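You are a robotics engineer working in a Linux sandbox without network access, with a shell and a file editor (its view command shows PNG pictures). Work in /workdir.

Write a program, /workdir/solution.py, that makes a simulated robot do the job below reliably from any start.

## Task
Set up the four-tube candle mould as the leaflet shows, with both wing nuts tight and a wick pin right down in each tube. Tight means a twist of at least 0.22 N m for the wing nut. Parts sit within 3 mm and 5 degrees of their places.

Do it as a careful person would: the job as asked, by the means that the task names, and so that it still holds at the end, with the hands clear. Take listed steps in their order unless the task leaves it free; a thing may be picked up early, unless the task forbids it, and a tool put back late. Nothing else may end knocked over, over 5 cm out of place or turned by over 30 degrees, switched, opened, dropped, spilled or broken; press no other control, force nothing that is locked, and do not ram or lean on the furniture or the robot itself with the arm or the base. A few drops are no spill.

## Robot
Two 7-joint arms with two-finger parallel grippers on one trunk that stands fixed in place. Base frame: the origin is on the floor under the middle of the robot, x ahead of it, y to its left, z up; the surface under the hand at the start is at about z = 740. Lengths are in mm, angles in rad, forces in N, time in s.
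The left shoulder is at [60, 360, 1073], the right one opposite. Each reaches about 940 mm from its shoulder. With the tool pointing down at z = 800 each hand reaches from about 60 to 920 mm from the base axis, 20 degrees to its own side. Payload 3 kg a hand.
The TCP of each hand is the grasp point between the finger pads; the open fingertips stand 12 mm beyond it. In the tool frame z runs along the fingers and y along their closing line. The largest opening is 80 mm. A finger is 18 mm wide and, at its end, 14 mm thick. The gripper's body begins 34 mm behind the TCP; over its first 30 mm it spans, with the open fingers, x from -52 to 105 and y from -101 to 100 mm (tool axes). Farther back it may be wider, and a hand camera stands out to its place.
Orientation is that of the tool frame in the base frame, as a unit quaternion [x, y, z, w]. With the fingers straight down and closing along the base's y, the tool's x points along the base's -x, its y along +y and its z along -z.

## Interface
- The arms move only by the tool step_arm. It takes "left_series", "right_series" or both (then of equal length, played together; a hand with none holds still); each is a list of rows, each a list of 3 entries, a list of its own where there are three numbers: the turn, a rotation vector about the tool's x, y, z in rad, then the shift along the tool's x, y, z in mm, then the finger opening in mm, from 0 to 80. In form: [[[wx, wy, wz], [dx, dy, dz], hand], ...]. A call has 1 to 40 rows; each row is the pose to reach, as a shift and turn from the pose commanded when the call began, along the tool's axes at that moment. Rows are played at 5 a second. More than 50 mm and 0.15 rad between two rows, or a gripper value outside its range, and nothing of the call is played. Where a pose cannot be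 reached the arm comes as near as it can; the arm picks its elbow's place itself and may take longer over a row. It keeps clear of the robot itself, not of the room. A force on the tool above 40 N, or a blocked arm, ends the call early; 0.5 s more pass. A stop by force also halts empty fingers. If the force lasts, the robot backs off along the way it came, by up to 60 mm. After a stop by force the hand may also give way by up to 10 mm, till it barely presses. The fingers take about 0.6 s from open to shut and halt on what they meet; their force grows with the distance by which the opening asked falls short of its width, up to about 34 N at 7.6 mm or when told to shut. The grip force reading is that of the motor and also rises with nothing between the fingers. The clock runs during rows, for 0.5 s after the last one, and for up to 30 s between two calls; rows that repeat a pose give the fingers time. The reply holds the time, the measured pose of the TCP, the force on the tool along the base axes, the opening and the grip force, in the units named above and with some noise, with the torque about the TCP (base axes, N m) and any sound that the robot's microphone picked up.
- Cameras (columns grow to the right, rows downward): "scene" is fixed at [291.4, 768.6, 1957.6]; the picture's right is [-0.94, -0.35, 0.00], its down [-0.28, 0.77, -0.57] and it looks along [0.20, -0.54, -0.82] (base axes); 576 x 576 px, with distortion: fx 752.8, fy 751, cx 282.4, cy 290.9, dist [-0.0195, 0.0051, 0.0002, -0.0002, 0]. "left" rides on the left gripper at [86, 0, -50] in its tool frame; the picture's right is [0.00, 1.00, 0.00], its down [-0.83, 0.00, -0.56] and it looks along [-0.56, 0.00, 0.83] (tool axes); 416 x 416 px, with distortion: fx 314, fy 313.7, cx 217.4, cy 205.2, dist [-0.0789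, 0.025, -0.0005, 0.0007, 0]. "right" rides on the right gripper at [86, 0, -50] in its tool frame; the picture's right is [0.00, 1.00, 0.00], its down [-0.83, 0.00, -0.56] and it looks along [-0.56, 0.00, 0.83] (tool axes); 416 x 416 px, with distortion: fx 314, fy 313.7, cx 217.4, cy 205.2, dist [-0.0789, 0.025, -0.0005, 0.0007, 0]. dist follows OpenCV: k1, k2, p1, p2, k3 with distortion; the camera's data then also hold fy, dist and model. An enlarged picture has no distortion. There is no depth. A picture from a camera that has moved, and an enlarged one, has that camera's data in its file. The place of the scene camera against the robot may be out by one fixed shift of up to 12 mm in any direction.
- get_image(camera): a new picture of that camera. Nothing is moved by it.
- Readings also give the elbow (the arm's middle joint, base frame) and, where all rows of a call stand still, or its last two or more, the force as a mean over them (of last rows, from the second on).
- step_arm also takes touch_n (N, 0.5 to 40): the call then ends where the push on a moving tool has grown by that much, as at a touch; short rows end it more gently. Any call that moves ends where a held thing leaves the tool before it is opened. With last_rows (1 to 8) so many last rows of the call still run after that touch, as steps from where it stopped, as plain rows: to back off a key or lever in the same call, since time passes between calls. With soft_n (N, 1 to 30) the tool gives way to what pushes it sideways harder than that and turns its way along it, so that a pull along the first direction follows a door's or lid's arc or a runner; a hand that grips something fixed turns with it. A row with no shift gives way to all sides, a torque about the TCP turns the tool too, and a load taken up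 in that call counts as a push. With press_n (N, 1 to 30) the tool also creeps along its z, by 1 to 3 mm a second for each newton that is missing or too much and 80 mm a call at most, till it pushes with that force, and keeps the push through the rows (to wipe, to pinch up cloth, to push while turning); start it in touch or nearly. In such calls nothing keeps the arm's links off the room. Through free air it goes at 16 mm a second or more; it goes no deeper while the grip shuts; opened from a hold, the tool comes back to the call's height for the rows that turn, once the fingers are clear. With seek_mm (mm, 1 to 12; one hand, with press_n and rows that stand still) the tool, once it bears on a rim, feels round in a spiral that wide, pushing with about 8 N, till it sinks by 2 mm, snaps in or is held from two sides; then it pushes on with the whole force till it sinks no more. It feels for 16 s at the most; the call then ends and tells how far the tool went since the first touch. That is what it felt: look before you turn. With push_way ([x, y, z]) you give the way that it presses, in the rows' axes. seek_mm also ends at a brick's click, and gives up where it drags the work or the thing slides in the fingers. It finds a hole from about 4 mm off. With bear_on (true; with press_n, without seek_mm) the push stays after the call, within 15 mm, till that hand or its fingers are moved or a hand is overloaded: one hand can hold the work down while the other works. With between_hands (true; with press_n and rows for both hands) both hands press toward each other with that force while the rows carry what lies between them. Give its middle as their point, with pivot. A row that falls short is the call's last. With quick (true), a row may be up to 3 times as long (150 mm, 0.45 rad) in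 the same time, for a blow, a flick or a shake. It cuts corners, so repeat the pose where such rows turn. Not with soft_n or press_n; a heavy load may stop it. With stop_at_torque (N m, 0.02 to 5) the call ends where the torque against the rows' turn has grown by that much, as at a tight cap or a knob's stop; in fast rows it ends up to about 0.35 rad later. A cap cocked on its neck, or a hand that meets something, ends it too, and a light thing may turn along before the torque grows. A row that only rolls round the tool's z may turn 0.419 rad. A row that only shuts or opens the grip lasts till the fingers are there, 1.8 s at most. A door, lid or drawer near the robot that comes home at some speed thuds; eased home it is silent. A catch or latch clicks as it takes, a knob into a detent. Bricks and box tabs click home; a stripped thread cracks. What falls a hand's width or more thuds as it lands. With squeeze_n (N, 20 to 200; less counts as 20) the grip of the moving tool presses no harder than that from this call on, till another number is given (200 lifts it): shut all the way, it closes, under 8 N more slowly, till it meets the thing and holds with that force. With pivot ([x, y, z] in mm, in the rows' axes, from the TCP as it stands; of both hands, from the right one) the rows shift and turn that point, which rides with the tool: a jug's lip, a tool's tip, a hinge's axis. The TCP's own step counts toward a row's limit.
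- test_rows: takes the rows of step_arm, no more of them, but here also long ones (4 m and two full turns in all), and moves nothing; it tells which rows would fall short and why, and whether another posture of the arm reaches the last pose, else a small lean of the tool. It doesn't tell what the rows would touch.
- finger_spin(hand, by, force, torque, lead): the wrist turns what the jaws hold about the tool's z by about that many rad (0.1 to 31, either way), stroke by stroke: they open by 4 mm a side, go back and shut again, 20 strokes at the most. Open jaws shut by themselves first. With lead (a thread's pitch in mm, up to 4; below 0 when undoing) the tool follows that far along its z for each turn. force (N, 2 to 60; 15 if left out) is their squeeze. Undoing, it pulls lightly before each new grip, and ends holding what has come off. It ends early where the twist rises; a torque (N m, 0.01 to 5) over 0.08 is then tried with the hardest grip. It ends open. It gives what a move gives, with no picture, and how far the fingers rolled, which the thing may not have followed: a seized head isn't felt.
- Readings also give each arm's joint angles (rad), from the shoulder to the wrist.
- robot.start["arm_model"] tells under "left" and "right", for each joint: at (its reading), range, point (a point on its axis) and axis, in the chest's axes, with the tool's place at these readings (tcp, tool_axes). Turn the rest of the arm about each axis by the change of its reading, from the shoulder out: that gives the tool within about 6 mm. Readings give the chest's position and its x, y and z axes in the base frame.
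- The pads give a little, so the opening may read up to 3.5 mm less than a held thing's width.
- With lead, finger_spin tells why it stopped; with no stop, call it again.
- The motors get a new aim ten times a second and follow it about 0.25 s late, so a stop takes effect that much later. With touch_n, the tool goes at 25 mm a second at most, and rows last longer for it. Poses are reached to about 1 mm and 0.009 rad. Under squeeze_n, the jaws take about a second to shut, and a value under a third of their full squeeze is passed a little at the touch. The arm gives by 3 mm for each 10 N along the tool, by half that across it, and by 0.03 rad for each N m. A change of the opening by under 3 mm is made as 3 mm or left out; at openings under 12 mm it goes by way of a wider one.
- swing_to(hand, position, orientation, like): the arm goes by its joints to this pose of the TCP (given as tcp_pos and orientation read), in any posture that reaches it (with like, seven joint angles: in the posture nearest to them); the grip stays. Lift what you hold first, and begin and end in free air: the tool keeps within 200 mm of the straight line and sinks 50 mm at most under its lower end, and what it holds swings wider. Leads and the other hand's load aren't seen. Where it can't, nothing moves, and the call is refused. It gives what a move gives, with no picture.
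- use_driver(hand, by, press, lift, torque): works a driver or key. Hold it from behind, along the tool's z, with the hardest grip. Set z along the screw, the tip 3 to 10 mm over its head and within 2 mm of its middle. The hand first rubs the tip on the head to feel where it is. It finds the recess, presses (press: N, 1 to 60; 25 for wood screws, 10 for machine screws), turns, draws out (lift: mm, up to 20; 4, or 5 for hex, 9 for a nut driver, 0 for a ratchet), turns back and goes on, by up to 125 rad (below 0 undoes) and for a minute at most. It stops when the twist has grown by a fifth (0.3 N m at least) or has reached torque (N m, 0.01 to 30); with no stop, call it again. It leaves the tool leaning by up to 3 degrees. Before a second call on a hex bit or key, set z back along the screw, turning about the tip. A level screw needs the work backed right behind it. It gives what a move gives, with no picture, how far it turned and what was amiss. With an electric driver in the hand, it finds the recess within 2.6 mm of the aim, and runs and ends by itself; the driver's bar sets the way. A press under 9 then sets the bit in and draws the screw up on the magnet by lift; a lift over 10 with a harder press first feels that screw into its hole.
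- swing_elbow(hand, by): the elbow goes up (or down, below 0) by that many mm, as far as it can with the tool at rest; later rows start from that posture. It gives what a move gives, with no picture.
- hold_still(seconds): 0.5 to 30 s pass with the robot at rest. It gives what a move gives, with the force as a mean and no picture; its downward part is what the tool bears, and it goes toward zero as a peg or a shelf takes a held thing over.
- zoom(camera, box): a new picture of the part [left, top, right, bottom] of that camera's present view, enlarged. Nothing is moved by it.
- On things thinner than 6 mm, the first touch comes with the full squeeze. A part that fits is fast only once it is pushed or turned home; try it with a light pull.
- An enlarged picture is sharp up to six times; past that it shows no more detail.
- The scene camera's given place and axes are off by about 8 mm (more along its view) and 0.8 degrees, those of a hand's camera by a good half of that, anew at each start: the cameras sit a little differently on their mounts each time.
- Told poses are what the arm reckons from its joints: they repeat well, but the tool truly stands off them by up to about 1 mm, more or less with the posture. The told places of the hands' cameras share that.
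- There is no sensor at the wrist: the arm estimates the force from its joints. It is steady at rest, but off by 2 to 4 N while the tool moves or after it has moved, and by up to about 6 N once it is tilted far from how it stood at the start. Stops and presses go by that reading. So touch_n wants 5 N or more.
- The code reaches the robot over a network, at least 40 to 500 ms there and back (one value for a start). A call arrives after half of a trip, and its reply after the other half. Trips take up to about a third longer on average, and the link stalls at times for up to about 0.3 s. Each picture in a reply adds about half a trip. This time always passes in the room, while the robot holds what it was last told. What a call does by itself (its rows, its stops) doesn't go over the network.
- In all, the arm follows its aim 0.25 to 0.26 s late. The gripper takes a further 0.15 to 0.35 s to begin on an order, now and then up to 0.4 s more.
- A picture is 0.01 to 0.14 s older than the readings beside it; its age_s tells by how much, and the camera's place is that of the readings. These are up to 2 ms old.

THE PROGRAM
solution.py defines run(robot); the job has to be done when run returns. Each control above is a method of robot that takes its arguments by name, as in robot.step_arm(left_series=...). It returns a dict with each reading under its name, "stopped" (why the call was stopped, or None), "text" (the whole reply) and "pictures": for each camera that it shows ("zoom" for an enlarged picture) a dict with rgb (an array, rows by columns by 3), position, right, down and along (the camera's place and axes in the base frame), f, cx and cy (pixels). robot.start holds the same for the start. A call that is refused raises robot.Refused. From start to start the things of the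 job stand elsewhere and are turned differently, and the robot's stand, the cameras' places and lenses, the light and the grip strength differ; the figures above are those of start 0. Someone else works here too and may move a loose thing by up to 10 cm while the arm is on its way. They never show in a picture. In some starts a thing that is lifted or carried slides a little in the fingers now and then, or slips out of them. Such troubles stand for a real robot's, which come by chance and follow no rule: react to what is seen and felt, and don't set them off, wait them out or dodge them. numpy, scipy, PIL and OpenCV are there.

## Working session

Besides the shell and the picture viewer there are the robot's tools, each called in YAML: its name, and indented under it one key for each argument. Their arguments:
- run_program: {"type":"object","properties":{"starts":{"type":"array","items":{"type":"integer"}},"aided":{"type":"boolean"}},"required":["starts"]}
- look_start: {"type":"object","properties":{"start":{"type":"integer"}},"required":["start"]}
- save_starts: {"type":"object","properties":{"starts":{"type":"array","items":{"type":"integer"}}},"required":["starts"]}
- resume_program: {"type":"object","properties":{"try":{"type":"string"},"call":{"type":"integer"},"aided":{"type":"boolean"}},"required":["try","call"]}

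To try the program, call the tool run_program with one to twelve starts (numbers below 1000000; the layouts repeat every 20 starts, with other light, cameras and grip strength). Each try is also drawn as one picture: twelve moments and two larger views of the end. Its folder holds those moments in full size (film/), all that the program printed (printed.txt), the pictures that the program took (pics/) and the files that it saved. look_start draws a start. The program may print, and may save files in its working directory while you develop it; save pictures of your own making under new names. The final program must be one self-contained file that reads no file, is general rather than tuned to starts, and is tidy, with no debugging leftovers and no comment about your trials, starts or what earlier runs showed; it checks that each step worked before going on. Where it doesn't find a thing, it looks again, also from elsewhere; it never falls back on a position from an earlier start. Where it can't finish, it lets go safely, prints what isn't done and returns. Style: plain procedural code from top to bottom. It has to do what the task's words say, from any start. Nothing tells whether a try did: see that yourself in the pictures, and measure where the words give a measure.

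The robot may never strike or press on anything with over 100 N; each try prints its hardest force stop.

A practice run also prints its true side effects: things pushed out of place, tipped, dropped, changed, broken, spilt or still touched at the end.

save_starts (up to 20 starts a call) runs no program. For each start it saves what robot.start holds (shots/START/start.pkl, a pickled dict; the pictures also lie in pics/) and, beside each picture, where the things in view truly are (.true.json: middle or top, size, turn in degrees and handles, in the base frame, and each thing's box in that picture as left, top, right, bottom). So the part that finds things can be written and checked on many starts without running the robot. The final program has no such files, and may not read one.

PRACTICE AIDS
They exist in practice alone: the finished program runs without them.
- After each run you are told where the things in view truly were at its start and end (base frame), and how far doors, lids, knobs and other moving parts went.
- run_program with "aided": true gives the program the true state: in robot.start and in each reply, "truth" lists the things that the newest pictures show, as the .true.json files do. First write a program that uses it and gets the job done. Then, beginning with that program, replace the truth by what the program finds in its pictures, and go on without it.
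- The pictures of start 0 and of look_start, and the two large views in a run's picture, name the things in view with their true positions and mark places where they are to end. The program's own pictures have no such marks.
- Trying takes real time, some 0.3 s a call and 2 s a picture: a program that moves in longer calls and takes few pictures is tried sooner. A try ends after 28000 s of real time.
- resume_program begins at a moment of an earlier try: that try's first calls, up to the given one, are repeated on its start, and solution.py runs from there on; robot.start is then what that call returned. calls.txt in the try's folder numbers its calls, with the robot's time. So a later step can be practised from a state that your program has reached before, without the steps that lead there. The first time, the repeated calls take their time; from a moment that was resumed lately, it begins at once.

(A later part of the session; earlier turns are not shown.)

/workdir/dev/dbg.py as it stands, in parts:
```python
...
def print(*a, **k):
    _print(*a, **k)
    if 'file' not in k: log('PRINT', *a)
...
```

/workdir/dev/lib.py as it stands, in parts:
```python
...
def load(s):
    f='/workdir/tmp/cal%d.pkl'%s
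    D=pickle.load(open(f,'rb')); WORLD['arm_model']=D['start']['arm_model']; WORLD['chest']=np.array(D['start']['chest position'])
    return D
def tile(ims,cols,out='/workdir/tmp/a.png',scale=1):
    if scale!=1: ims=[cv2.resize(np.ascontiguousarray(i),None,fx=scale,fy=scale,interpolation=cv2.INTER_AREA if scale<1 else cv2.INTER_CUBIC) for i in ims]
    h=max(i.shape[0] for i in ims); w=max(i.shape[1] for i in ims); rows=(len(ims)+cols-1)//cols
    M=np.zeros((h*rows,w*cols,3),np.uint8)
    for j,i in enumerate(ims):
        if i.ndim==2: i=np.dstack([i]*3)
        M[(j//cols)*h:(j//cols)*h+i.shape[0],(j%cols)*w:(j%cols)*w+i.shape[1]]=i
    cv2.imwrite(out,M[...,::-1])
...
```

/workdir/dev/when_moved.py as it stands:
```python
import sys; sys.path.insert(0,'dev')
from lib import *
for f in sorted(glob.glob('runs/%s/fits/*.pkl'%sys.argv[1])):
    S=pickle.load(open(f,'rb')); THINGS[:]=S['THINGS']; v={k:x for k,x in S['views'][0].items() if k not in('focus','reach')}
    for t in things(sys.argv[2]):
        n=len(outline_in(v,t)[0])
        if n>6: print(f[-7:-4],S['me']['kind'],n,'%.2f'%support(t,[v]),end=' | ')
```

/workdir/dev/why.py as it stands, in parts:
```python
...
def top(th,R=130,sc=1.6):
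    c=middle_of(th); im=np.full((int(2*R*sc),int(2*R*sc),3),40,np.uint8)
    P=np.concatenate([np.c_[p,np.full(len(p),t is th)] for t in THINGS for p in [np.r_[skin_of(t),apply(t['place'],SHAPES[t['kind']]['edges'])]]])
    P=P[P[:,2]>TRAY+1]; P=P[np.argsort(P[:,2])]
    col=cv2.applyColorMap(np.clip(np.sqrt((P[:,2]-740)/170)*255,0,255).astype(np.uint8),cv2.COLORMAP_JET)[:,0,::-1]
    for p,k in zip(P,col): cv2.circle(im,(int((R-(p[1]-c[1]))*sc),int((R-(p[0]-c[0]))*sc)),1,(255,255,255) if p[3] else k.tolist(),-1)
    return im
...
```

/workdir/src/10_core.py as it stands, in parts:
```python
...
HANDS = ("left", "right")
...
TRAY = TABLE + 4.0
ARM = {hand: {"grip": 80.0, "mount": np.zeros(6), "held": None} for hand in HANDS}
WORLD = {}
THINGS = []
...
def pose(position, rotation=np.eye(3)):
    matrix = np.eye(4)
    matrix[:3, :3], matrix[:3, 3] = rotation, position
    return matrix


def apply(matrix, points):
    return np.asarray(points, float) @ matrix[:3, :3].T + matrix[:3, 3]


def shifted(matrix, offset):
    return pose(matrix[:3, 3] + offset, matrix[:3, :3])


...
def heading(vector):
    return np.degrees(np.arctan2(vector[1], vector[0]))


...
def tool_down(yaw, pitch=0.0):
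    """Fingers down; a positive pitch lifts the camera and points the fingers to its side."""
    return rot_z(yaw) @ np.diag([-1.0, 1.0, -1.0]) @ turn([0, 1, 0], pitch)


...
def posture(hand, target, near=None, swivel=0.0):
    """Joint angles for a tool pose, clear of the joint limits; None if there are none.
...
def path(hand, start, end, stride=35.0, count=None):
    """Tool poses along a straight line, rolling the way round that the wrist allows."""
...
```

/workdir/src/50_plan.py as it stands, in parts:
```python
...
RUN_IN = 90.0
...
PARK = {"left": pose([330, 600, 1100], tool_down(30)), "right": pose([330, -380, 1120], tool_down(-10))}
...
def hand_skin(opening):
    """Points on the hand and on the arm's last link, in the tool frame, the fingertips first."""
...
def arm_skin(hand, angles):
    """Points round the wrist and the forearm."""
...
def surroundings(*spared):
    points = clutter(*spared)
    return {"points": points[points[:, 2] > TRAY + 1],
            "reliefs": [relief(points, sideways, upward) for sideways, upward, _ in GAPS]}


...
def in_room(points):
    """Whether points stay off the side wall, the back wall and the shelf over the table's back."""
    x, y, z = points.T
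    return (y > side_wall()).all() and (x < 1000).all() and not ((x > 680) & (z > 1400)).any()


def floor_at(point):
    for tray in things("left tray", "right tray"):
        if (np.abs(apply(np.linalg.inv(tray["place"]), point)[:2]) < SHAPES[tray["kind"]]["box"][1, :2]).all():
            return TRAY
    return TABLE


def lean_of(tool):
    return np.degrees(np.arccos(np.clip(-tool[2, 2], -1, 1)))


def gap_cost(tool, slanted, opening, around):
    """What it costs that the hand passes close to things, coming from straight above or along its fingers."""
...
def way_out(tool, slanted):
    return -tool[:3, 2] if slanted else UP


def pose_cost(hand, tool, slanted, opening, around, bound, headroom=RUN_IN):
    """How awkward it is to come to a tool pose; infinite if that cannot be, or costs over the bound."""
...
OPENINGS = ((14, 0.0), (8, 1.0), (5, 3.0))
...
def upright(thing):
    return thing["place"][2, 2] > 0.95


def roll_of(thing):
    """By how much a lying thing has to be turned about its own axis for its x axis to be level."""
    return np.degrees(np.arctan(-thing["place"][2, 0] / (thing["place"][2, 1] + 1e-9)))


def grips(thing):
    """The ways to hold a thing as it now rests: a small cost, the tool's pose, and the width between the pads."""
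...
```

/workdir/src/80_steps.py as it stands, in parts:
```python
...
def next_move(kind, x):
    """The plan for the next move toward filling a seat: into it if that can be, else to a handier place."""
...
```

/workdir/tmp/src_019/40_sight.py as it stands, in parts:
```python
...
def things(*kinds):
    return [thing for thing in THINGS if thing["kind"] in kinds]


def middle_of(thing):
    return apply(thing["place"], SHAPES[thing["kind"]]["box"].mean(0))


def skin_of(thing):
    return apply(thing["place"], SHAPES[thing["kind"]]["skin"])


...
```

View /workdir/tmp/a.png

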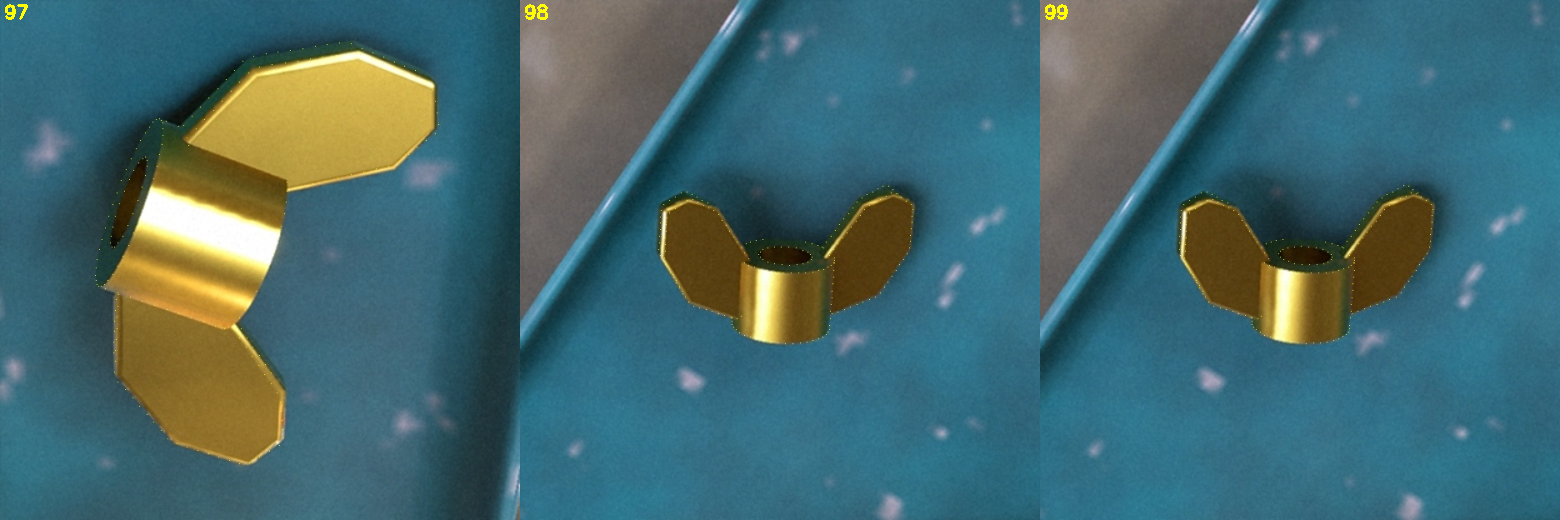

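```bash
cd /workdir; export OMP_NUM_THREADS=1; python3 dev/when_moved.py 020_start31 block | cut -c1-1500; echo; sed -n '/CHECKPOINT trough/,/CHECKPOINT nut 125/p' runs/020_start31/log.txt | grep -v "  M \|STROKE\|stop_at" | cut -c1-190 | head -70
```

```text
054 spacer 7 -0.02 | 075 nut 36 0.36 | 076 nut 36 0.36 | 077 nut 36 0.35 | 078 nut 36 0.35 | 079 nut 36 0.37 | 080 nut 36 0.37 | 081 nut 40 0.28 | 082 nut 40 0.28 | 083 nut 38 0.36 | 084 nut 38 0.36 | 085 nut 38 0.36 | 086 nut 38 0.36 | 087 nut 39 0.40 | 088 nut 39 0.40 | 089 nut 36 0.36 | 090 nut 36 0.36 | 091 nut 36 0.38 | 092 nut 36 0.38 | 093 nut 36 0.40 | 094 nut 36 0.40 | 

[142 326] CHECKPOINT trough 0
[142 326] TAKE trough right cost 3.2 lean 12 yaw 0  open 70 [ 473.55 -155.88  768.15] to seat
[146 337]   fit#49 trough  [ 1.23 -0.59  0.3 ] [0. 0. 0.] sup 0.82 at [ 503.29 -156.45  744.3 ]
[147 341] step_arm r {'touch_n': 8.0} pos [ 474.8 -156.4  768.5] F [ 0.6  2.4 -2.1] M [-0.15 -0.01  0.15] open 70.0 | 
[148 342]   shut 55.9
[149 344]   width 55.9
[151 348]   fit#50 trough held [0.1  0.39 0.37] [ 0.04 -0.29  0.14] sup 0.77 at [533.62 105.41 935.29]
[151 348]   fit#51 frame  [-0.27  0.32  1.02] [0.   0.   0.04] sup 0.54 at [574.06  76.6  740.41]
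[153 352]   fit#52 trough held [-0.26 -0.16 -0.48] [ 0.05  0.08 -0.08] sup 0.75 at [573.96  76.5  915.39]
[154 359] step_arm r {'touch_n': 7.0} pos [557.9  53.3 892.8] F [ 1.6  2.9 -2.1] M [-0.44 -0.11 -0.01] open 55.9 | stopped in row 27 (right hand): touch
[154 359]   let go trough [574.44  76.79 868.77] F [ 1.6  2.9 -2.1]
[157 362]   fit#53 trough  [0.07 0.25 0.52] [-0.19 -0.01 -0.03] sup 0.84 at [574.14  76.82 868.92]
[157 362] CHECKPOINT spacer -125
[157 362] TAKE spacer right cost 6.2 lean 6 yaw 60  open 26 [ 626.85 -254.22  758.55] to seat
[159 382] swing_to r {'hand': 'right'} pos [557.   54.  957.5] F [ 0.6  2.2 -3.4] M [-0.39 -0.16 -0.18] open 64.9 | 
[162 387]   fit#54 spacer  [ 0.69 -0.39  0.27] [0. 0. 0.] sup 0.85 at [ 630.06 -250.23  744.27]
[163 390] step_arm r {'touch_n': 8.0} pos [ 627.2 -254.8  758.5] F [-0.3  2.6 -1.2] M [-0.37 -0.18 -0.03] open 25.7 | 
[165 394]   width 16.5
[167 397]   fit#55 spacer held [ 0.26  0.44 -0.42] [-0.55  0.27  0.62] sup 0.80 at [501.62 -24.3  935.97]
[167 397]   fit#56 frame  [ 0.29 -0.4   0.07] [ 0.    0.   -0.02] sup 0.62 at [574.39  76.18 740.48]
[169 400]   fit#57 spacer held [0.08 0.09 0.13] [ 0.03 -0.15  1.12] sup 0.81 at [501.6  -25.51 915.78]
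[169 400]   fit#58 frame  [-0.16 -0.21  0.02] [ 0.  0. -0.] sup 0.69 at [574.23  75.96 740.49]
[170 405] step_arm r {'touch_n': 7.0} pos [499.3 -29.2 891.7] F [-1.9  1.2  0.3] M [-0.23 -0.43  0.05] open 16.5 | stopped in row 21 (right hand): touch
[170 405]   let go spacer [501.65 -25.03 877.48] F [-1.9  1.2  0.3]
[173 408]   fit#59 spacer  [ 0.5   0.55 -0.21] [-0.36 -0.12 -0.  ] sup 0.79 at [501.59 -24.9  877.49]
[173 408] CHECKPOINT spacer 125
[173 408] TAKE spacer left cost 11.5 lean 12 yaw -105 slanted open 32 [ 560.55 -241.74  759.73] to seat
[175 429] swing_to l {'hand': 'left'} pos [ 331.1  599.  1101.1] F [-0.8  0.1  0.7] M [-0.01 -0.01  0.08] open 42.9 | 
[179 440]   fit#60 spacer  [ 0.6  -1.22 -0.21] [0. 0. 0.] sup 0.91 at [ 560.04 -247.09  743.79]
[180 443] step_arm l {'touch_n': 8.0} pos [ 561.6 -243.2  760.2] F [-0.6  1.6  1.7] M [-0.21  0.1  -0.02] open 31.9 | 
[182 447]   width 16.3
[184 451] swing_to l {'hand': 'left'} pos [ 564.4 -227.8  911.7] F [0.  1.8 1. ] M [-0.33  0.16 -0.1 ] open 16.3 | 
[186 455]   fit#61 spacer held [-0.05 -0.09  0.65] [0.09 0.14 0.12] sup 0.86 at [645.93 177.65 933.72]
[186 455]   fit#62 frame  [0.51 0.78 0.03] [ 0.    0.   -0.02] sup 0.69 at [574.7   76.77 740.52]
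[188 457]   fit#63 spacer held [ 0.04  0.02 -0.  ] [ 0.21  0.06 -0.46] sup 0.85 at [647.32 178.33 915.31]
[188 457]   fit#64 frame  [ 0.2   0.23 -0.07] [ 0.  0. -0.] sup 0.56 at [574.9   77.   740.45]
[189 463] step_arm l {'touch_n': 7.0} pos [650.6 181.3 893.6] F [-0.7 -0.2  0.7] M [0.02 0.1  0.01] open 16.3 | stopped in row 23 (left hand): touch
[189 463]   let go spacer [647.96 177.74 877.02] F [-0.7 -0.2  0.7]
[192 466]   fit#65 spacer  [-0.12 -0.88 -0.89] [-0.08 -0.53 -0.  ] sup 0.88 at [648.04 177.43 876.77]
[192 466] CHECKPOINT nut -125
[198 481]   fit#66 nut  [ 2.83 -0.19 -0.17] [  2.22  -0.88 -15.61] sup 0.82 at [ 383.03 -257.52  751.7 ]
[198 481]   fit#67 nut  [-0.03 -0.16 -0.02] [ 0.1   0.14 -1.9 ] sup 0.82 at [ 383.08 -257.47  751.55]
[198 481] TAKE nut right cost 7.7 lean 21 yaw -90  open 55 [ 477.5  -231.81  760.93] to seat
[200 494]    posture right [ 476.  -231.3  801.2] [-1.65 -0.6   2.17  2.49  0.37  0.52  1.78] None
[201 494]   fit#68 nut  [ 0.47 -1.1  -0.12] [ 0.    0.   -0.47] sup 0.84 at [ 477.99 -233.27  743.88]
[202 497] step_arm r {'touch_n': 8.0} pos [ 478.7 -232.8  760.8] F [ 0.   3.  -0.4] M [-0.59 -0.29  0.03] open 55.0 | 
[203 499]   shut 40.9
[204 501]    posture right [ 477.7 -233.5  789.9] [-1.66 -0.66  2.19  2.48  0.47  0.52  1.72] None
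[204 501]   width 40.9
[205 506]    posture right [ 607.9 -359.5 1079.3] [-0.87 -0.02  0.87  2.06  0.01  1.08  0.  ] [ 0.   -0.01  0.    2.06 -0.    1.08  0.01]
[206 507] swing_to r {'hand': 'right'} pos [ 609.5 -359.9 1078.6] F [-0.8  1.6 -1.2] M [-0.14 -0.32 -0.05] open 40.9 | 
[207 509] swing_to r {'hand': 'right'} pos [ 609.2 -360.1 1078.3] F [-0.5  1.7 -0.9] M [-0.25 -0.23  0.07] open 40.9 | 
[209 518]    posture right [502.5 -23.8 951.6] [-0.2   0.6   0.99  1.82 -0.46  1.39 -2.84] [ 0.65  0.36  0.    1.85 -0.01  1.3  -3.16]
[210 518]   fit#69 nut held [-0.19  0.13 -0.14] [ 0.12 -0.33 -0.11] sup 0.84 at [502.14 -24.26 934.75]
[210 518]   fit#70 frame  [-0.12 -1.01 -0.03] [0.   0.   0.01] sup 0.75 at [574.76  76.   740.43]
[211 520]    posture right [502.  -25.  932.9] [-0.19  0.62  0.98  1.85 -0.48  1.35 -2.84] [ 0.65  0.38  0.    1.87 -0.02  1.24 -3.17]
[212 520]   fit#71 nut held [-0.2   0.02  0.09] [0.12 0.1  0.18] sup 0.84 at [501.66 -25.54 916.03]
[212 520]   fit#72 frame  [ 0.06 -0.16 -0.11] [0. 0. 0.] sup 0.79 at [574.83  75.84 740.32]
[213 524] step_arm r {'touch_n': 7.0} pos [502.  -25.7 918.4] F [-1.8  0.5 -2.2] M [-0.08 -0.12  0.17] open 40.9 | stopped in row 16 (right hand): touch
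[214 530] step_arm r {'press_n': 5} pos [501.4 -25.9 917.9] F [-0.3 -1.6  4.2] M [-0.25  0.03 -0.07] open 40.9 | 
[215 532] step_arm r {'touch_n': 7.0} pos [501.4 -25.9 917.9] F [ 0.3 -1.1 -1.4] M [-0.22 -0.02 -0.06] open 40.9 | stopped in row 7 (right hand): touch
[215 532]   let go nut [501.74 -25.24 901.03] F [ 0.3 -1.1 -1.4]
[219 538] swing_to r {'hand': 'right'} pos [501.4 -26.2 987.7] F [ 1.2  3.9 -0.7] M [-0.37  0.01  0.05] open 49.9 | 
[222 544]   fit#73 nut  [-0.98  0.23 -0.39] [  0.    0.  -12.1] sup 0.86 at [500.73 -25.23 900.65]
[222 544]   fit#74 nut  [-0.06  0.04 -0.08] [0. 0. 0.] sup 0.86 at [500.67 -25.18 900.57]
[231 558]   fit#75 nut  [ 0.17 -0.5   0.13] [  0.     0.   -11.72] sup 0.79 at [502.01 -25.75 900.24]
[231 558]   fit#76 nut  [-0.04  0.05  0.06] [ 0.    0.   -0.02] sup 0.79 at [501.97 -25.7  900.3 ]
[240 571]   fit#77 nut  [ 0.27 -0.45  0.15] [  0.    0.  -11.9] sup 0.78 at [502.09 -25.7  899.73]
[240 571]   fit#78 nut  [0.01 0.   0.01] [0.   0.   0.01] sup 0.78 at [502.1  -25.69 899.73]
[249 584]   fit#79 nut  [-0.16 -0.35  0.1 ] [  0.     0.   -11.87] sup 0.78 at [501.66 -25.67 899.13]
```

View /workdir/runs/020_start31/film.png

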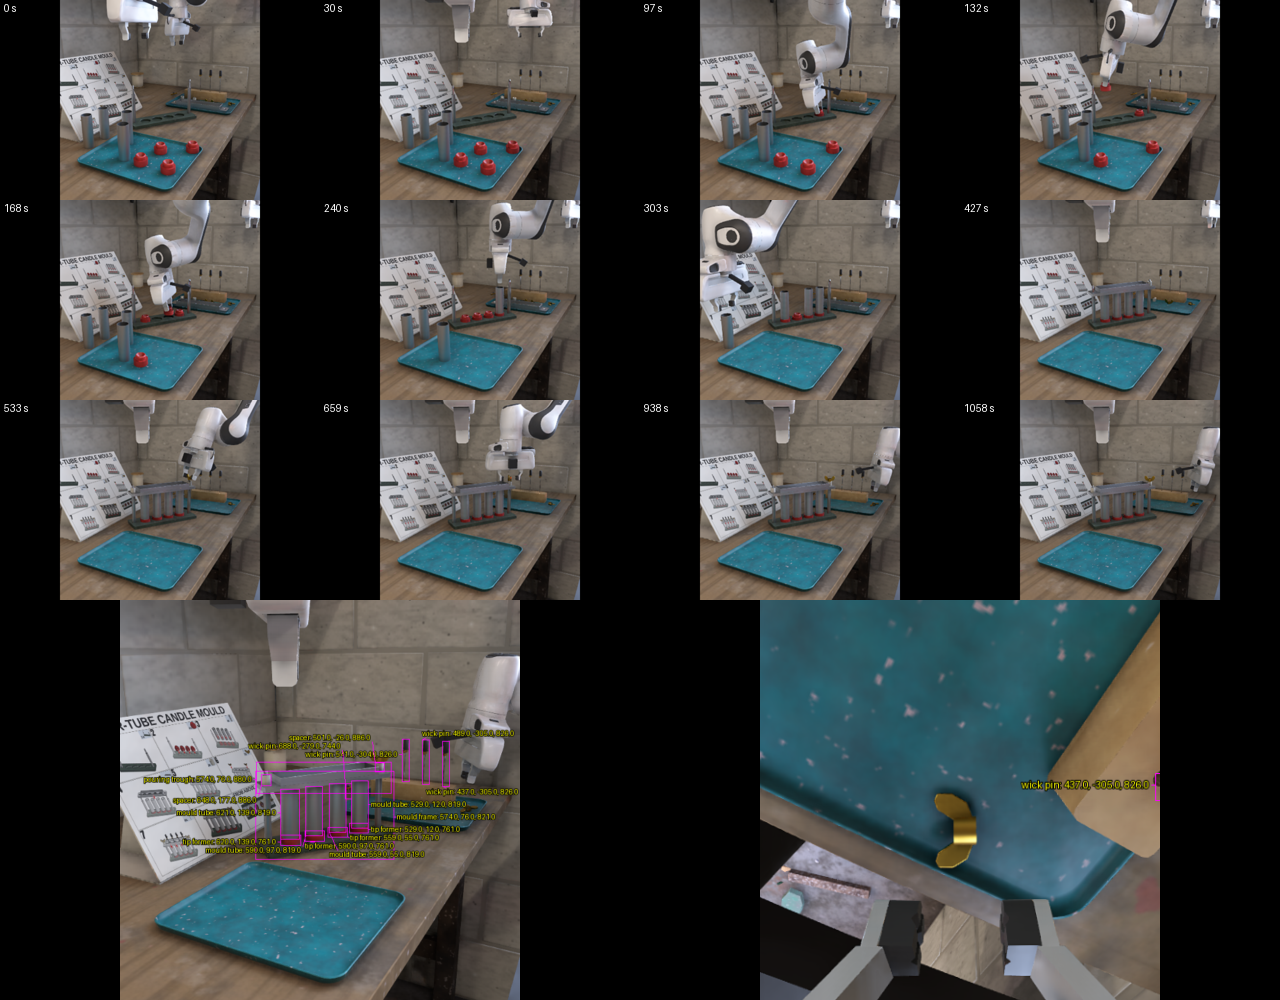

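```bash
cd /workdir; export OMP_NUM_THREADS=1 OPENBLAS_NUM_THREADS=1; cat > dev/why3.py <<'E'
import sys; sys.path.insert(0,'dev')
from lib import *
from why import top
def state(run,n):
    S=pickle.load(open('runs/%s/state_%04d.pkl'%(run,n),'rb')); ARM.update(S['ARM']); WORLD.update(S['WORLD']); THINGS[:]=S['THINGS']
def why(hand,tool,slanted,opening,around):
    points = apply(tool, hand_skin(opening))
    floor = np.where(hand_skin(opening)[:, 2] > -9, floor_at(tool[:3, 3]) + 0.8, TRAY + 3)
    run_in = RUN_IN * way_out(tool, slanted)
    if (points[:, 2] < floor).any(): return 'floor'
    if not in_room(points + slanted * run_in): return 'room'
    if np.isinf(gap_cost(tool, slanted, opening, around)): return 'gap'
    a=posture(hand,tool,None,0.4)
    if a is None: return 'ik'
    if posture(hand, shifted(tool, run_in), a,0.4) is None: return 'ik2'
    c=pose_cost(hand,tool,slanted,opening,around,99)
    return c if np.isfinite(c) else 'arm'
def show(th,tool,opening,R=70,sc=3.5):
    im=top(th,R,sc); c=middle_of(th); p=apply(tool,hand_skin(opening)[hand_skin(opening)[:,2]>8])
    for q in p: cv2.circle(im,(int((R-(q[1]-c[1]))*sc),int((R-(q[0]-c[0]))*sc)),1,(255,0,255),-1)
    return im
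E
python3 - <<'E'
import sys; sys.path.insert(0,'dev')
from why3 import *
from collections import Counter
state('020_start31',322)
th=[t for t in things('nut') if 'seat' not in t][0]; around=surroundings(th)
P=next_move('nut',125.0); ims=[show(th,P['tool'],P['opening'])]
PARK['right'][:3,3]=610,-360,1078
for hand in HANDS:
    C=Counter(); best=[]
    for e,tool,w in grips(th):
        for sl in (False,True):
          for sp,tight in OPENINGS:
            r=why(hand,tool,sl,round(w)+sp,around)
            if isinstance(r,str): C[r]+=1
            else: best.append((r+e+tight,w,sl,sp,lean_of(tool),tool))
    best.sort(key=lambda b:b[0]); print(hand,dict(C),[(round(b[0],1),)+b[1:4]+(round(b[4]),) for b in best[:6]])
    if best: ims.append(show(th,best[0][5],round(best[0][1])+best[0][3]))
tile(ims,3)
E
```

```text
left {'floor': 336, 'gap': 24} []
right {'floor': 336, 'gap': 24} []
```

View /workdir/tmp/a.png

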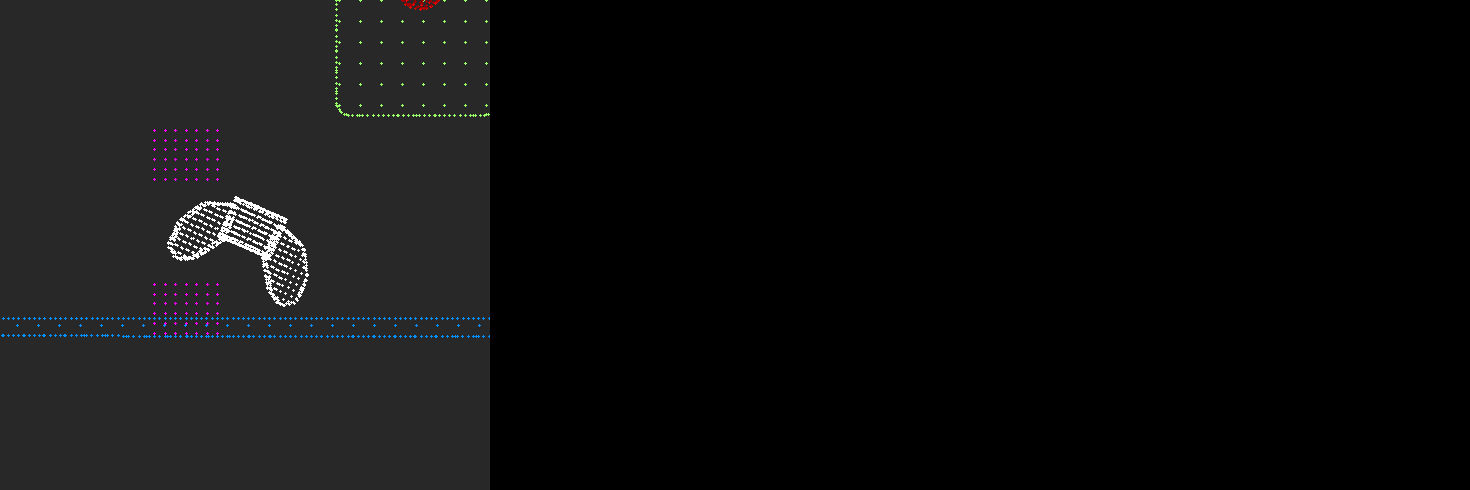

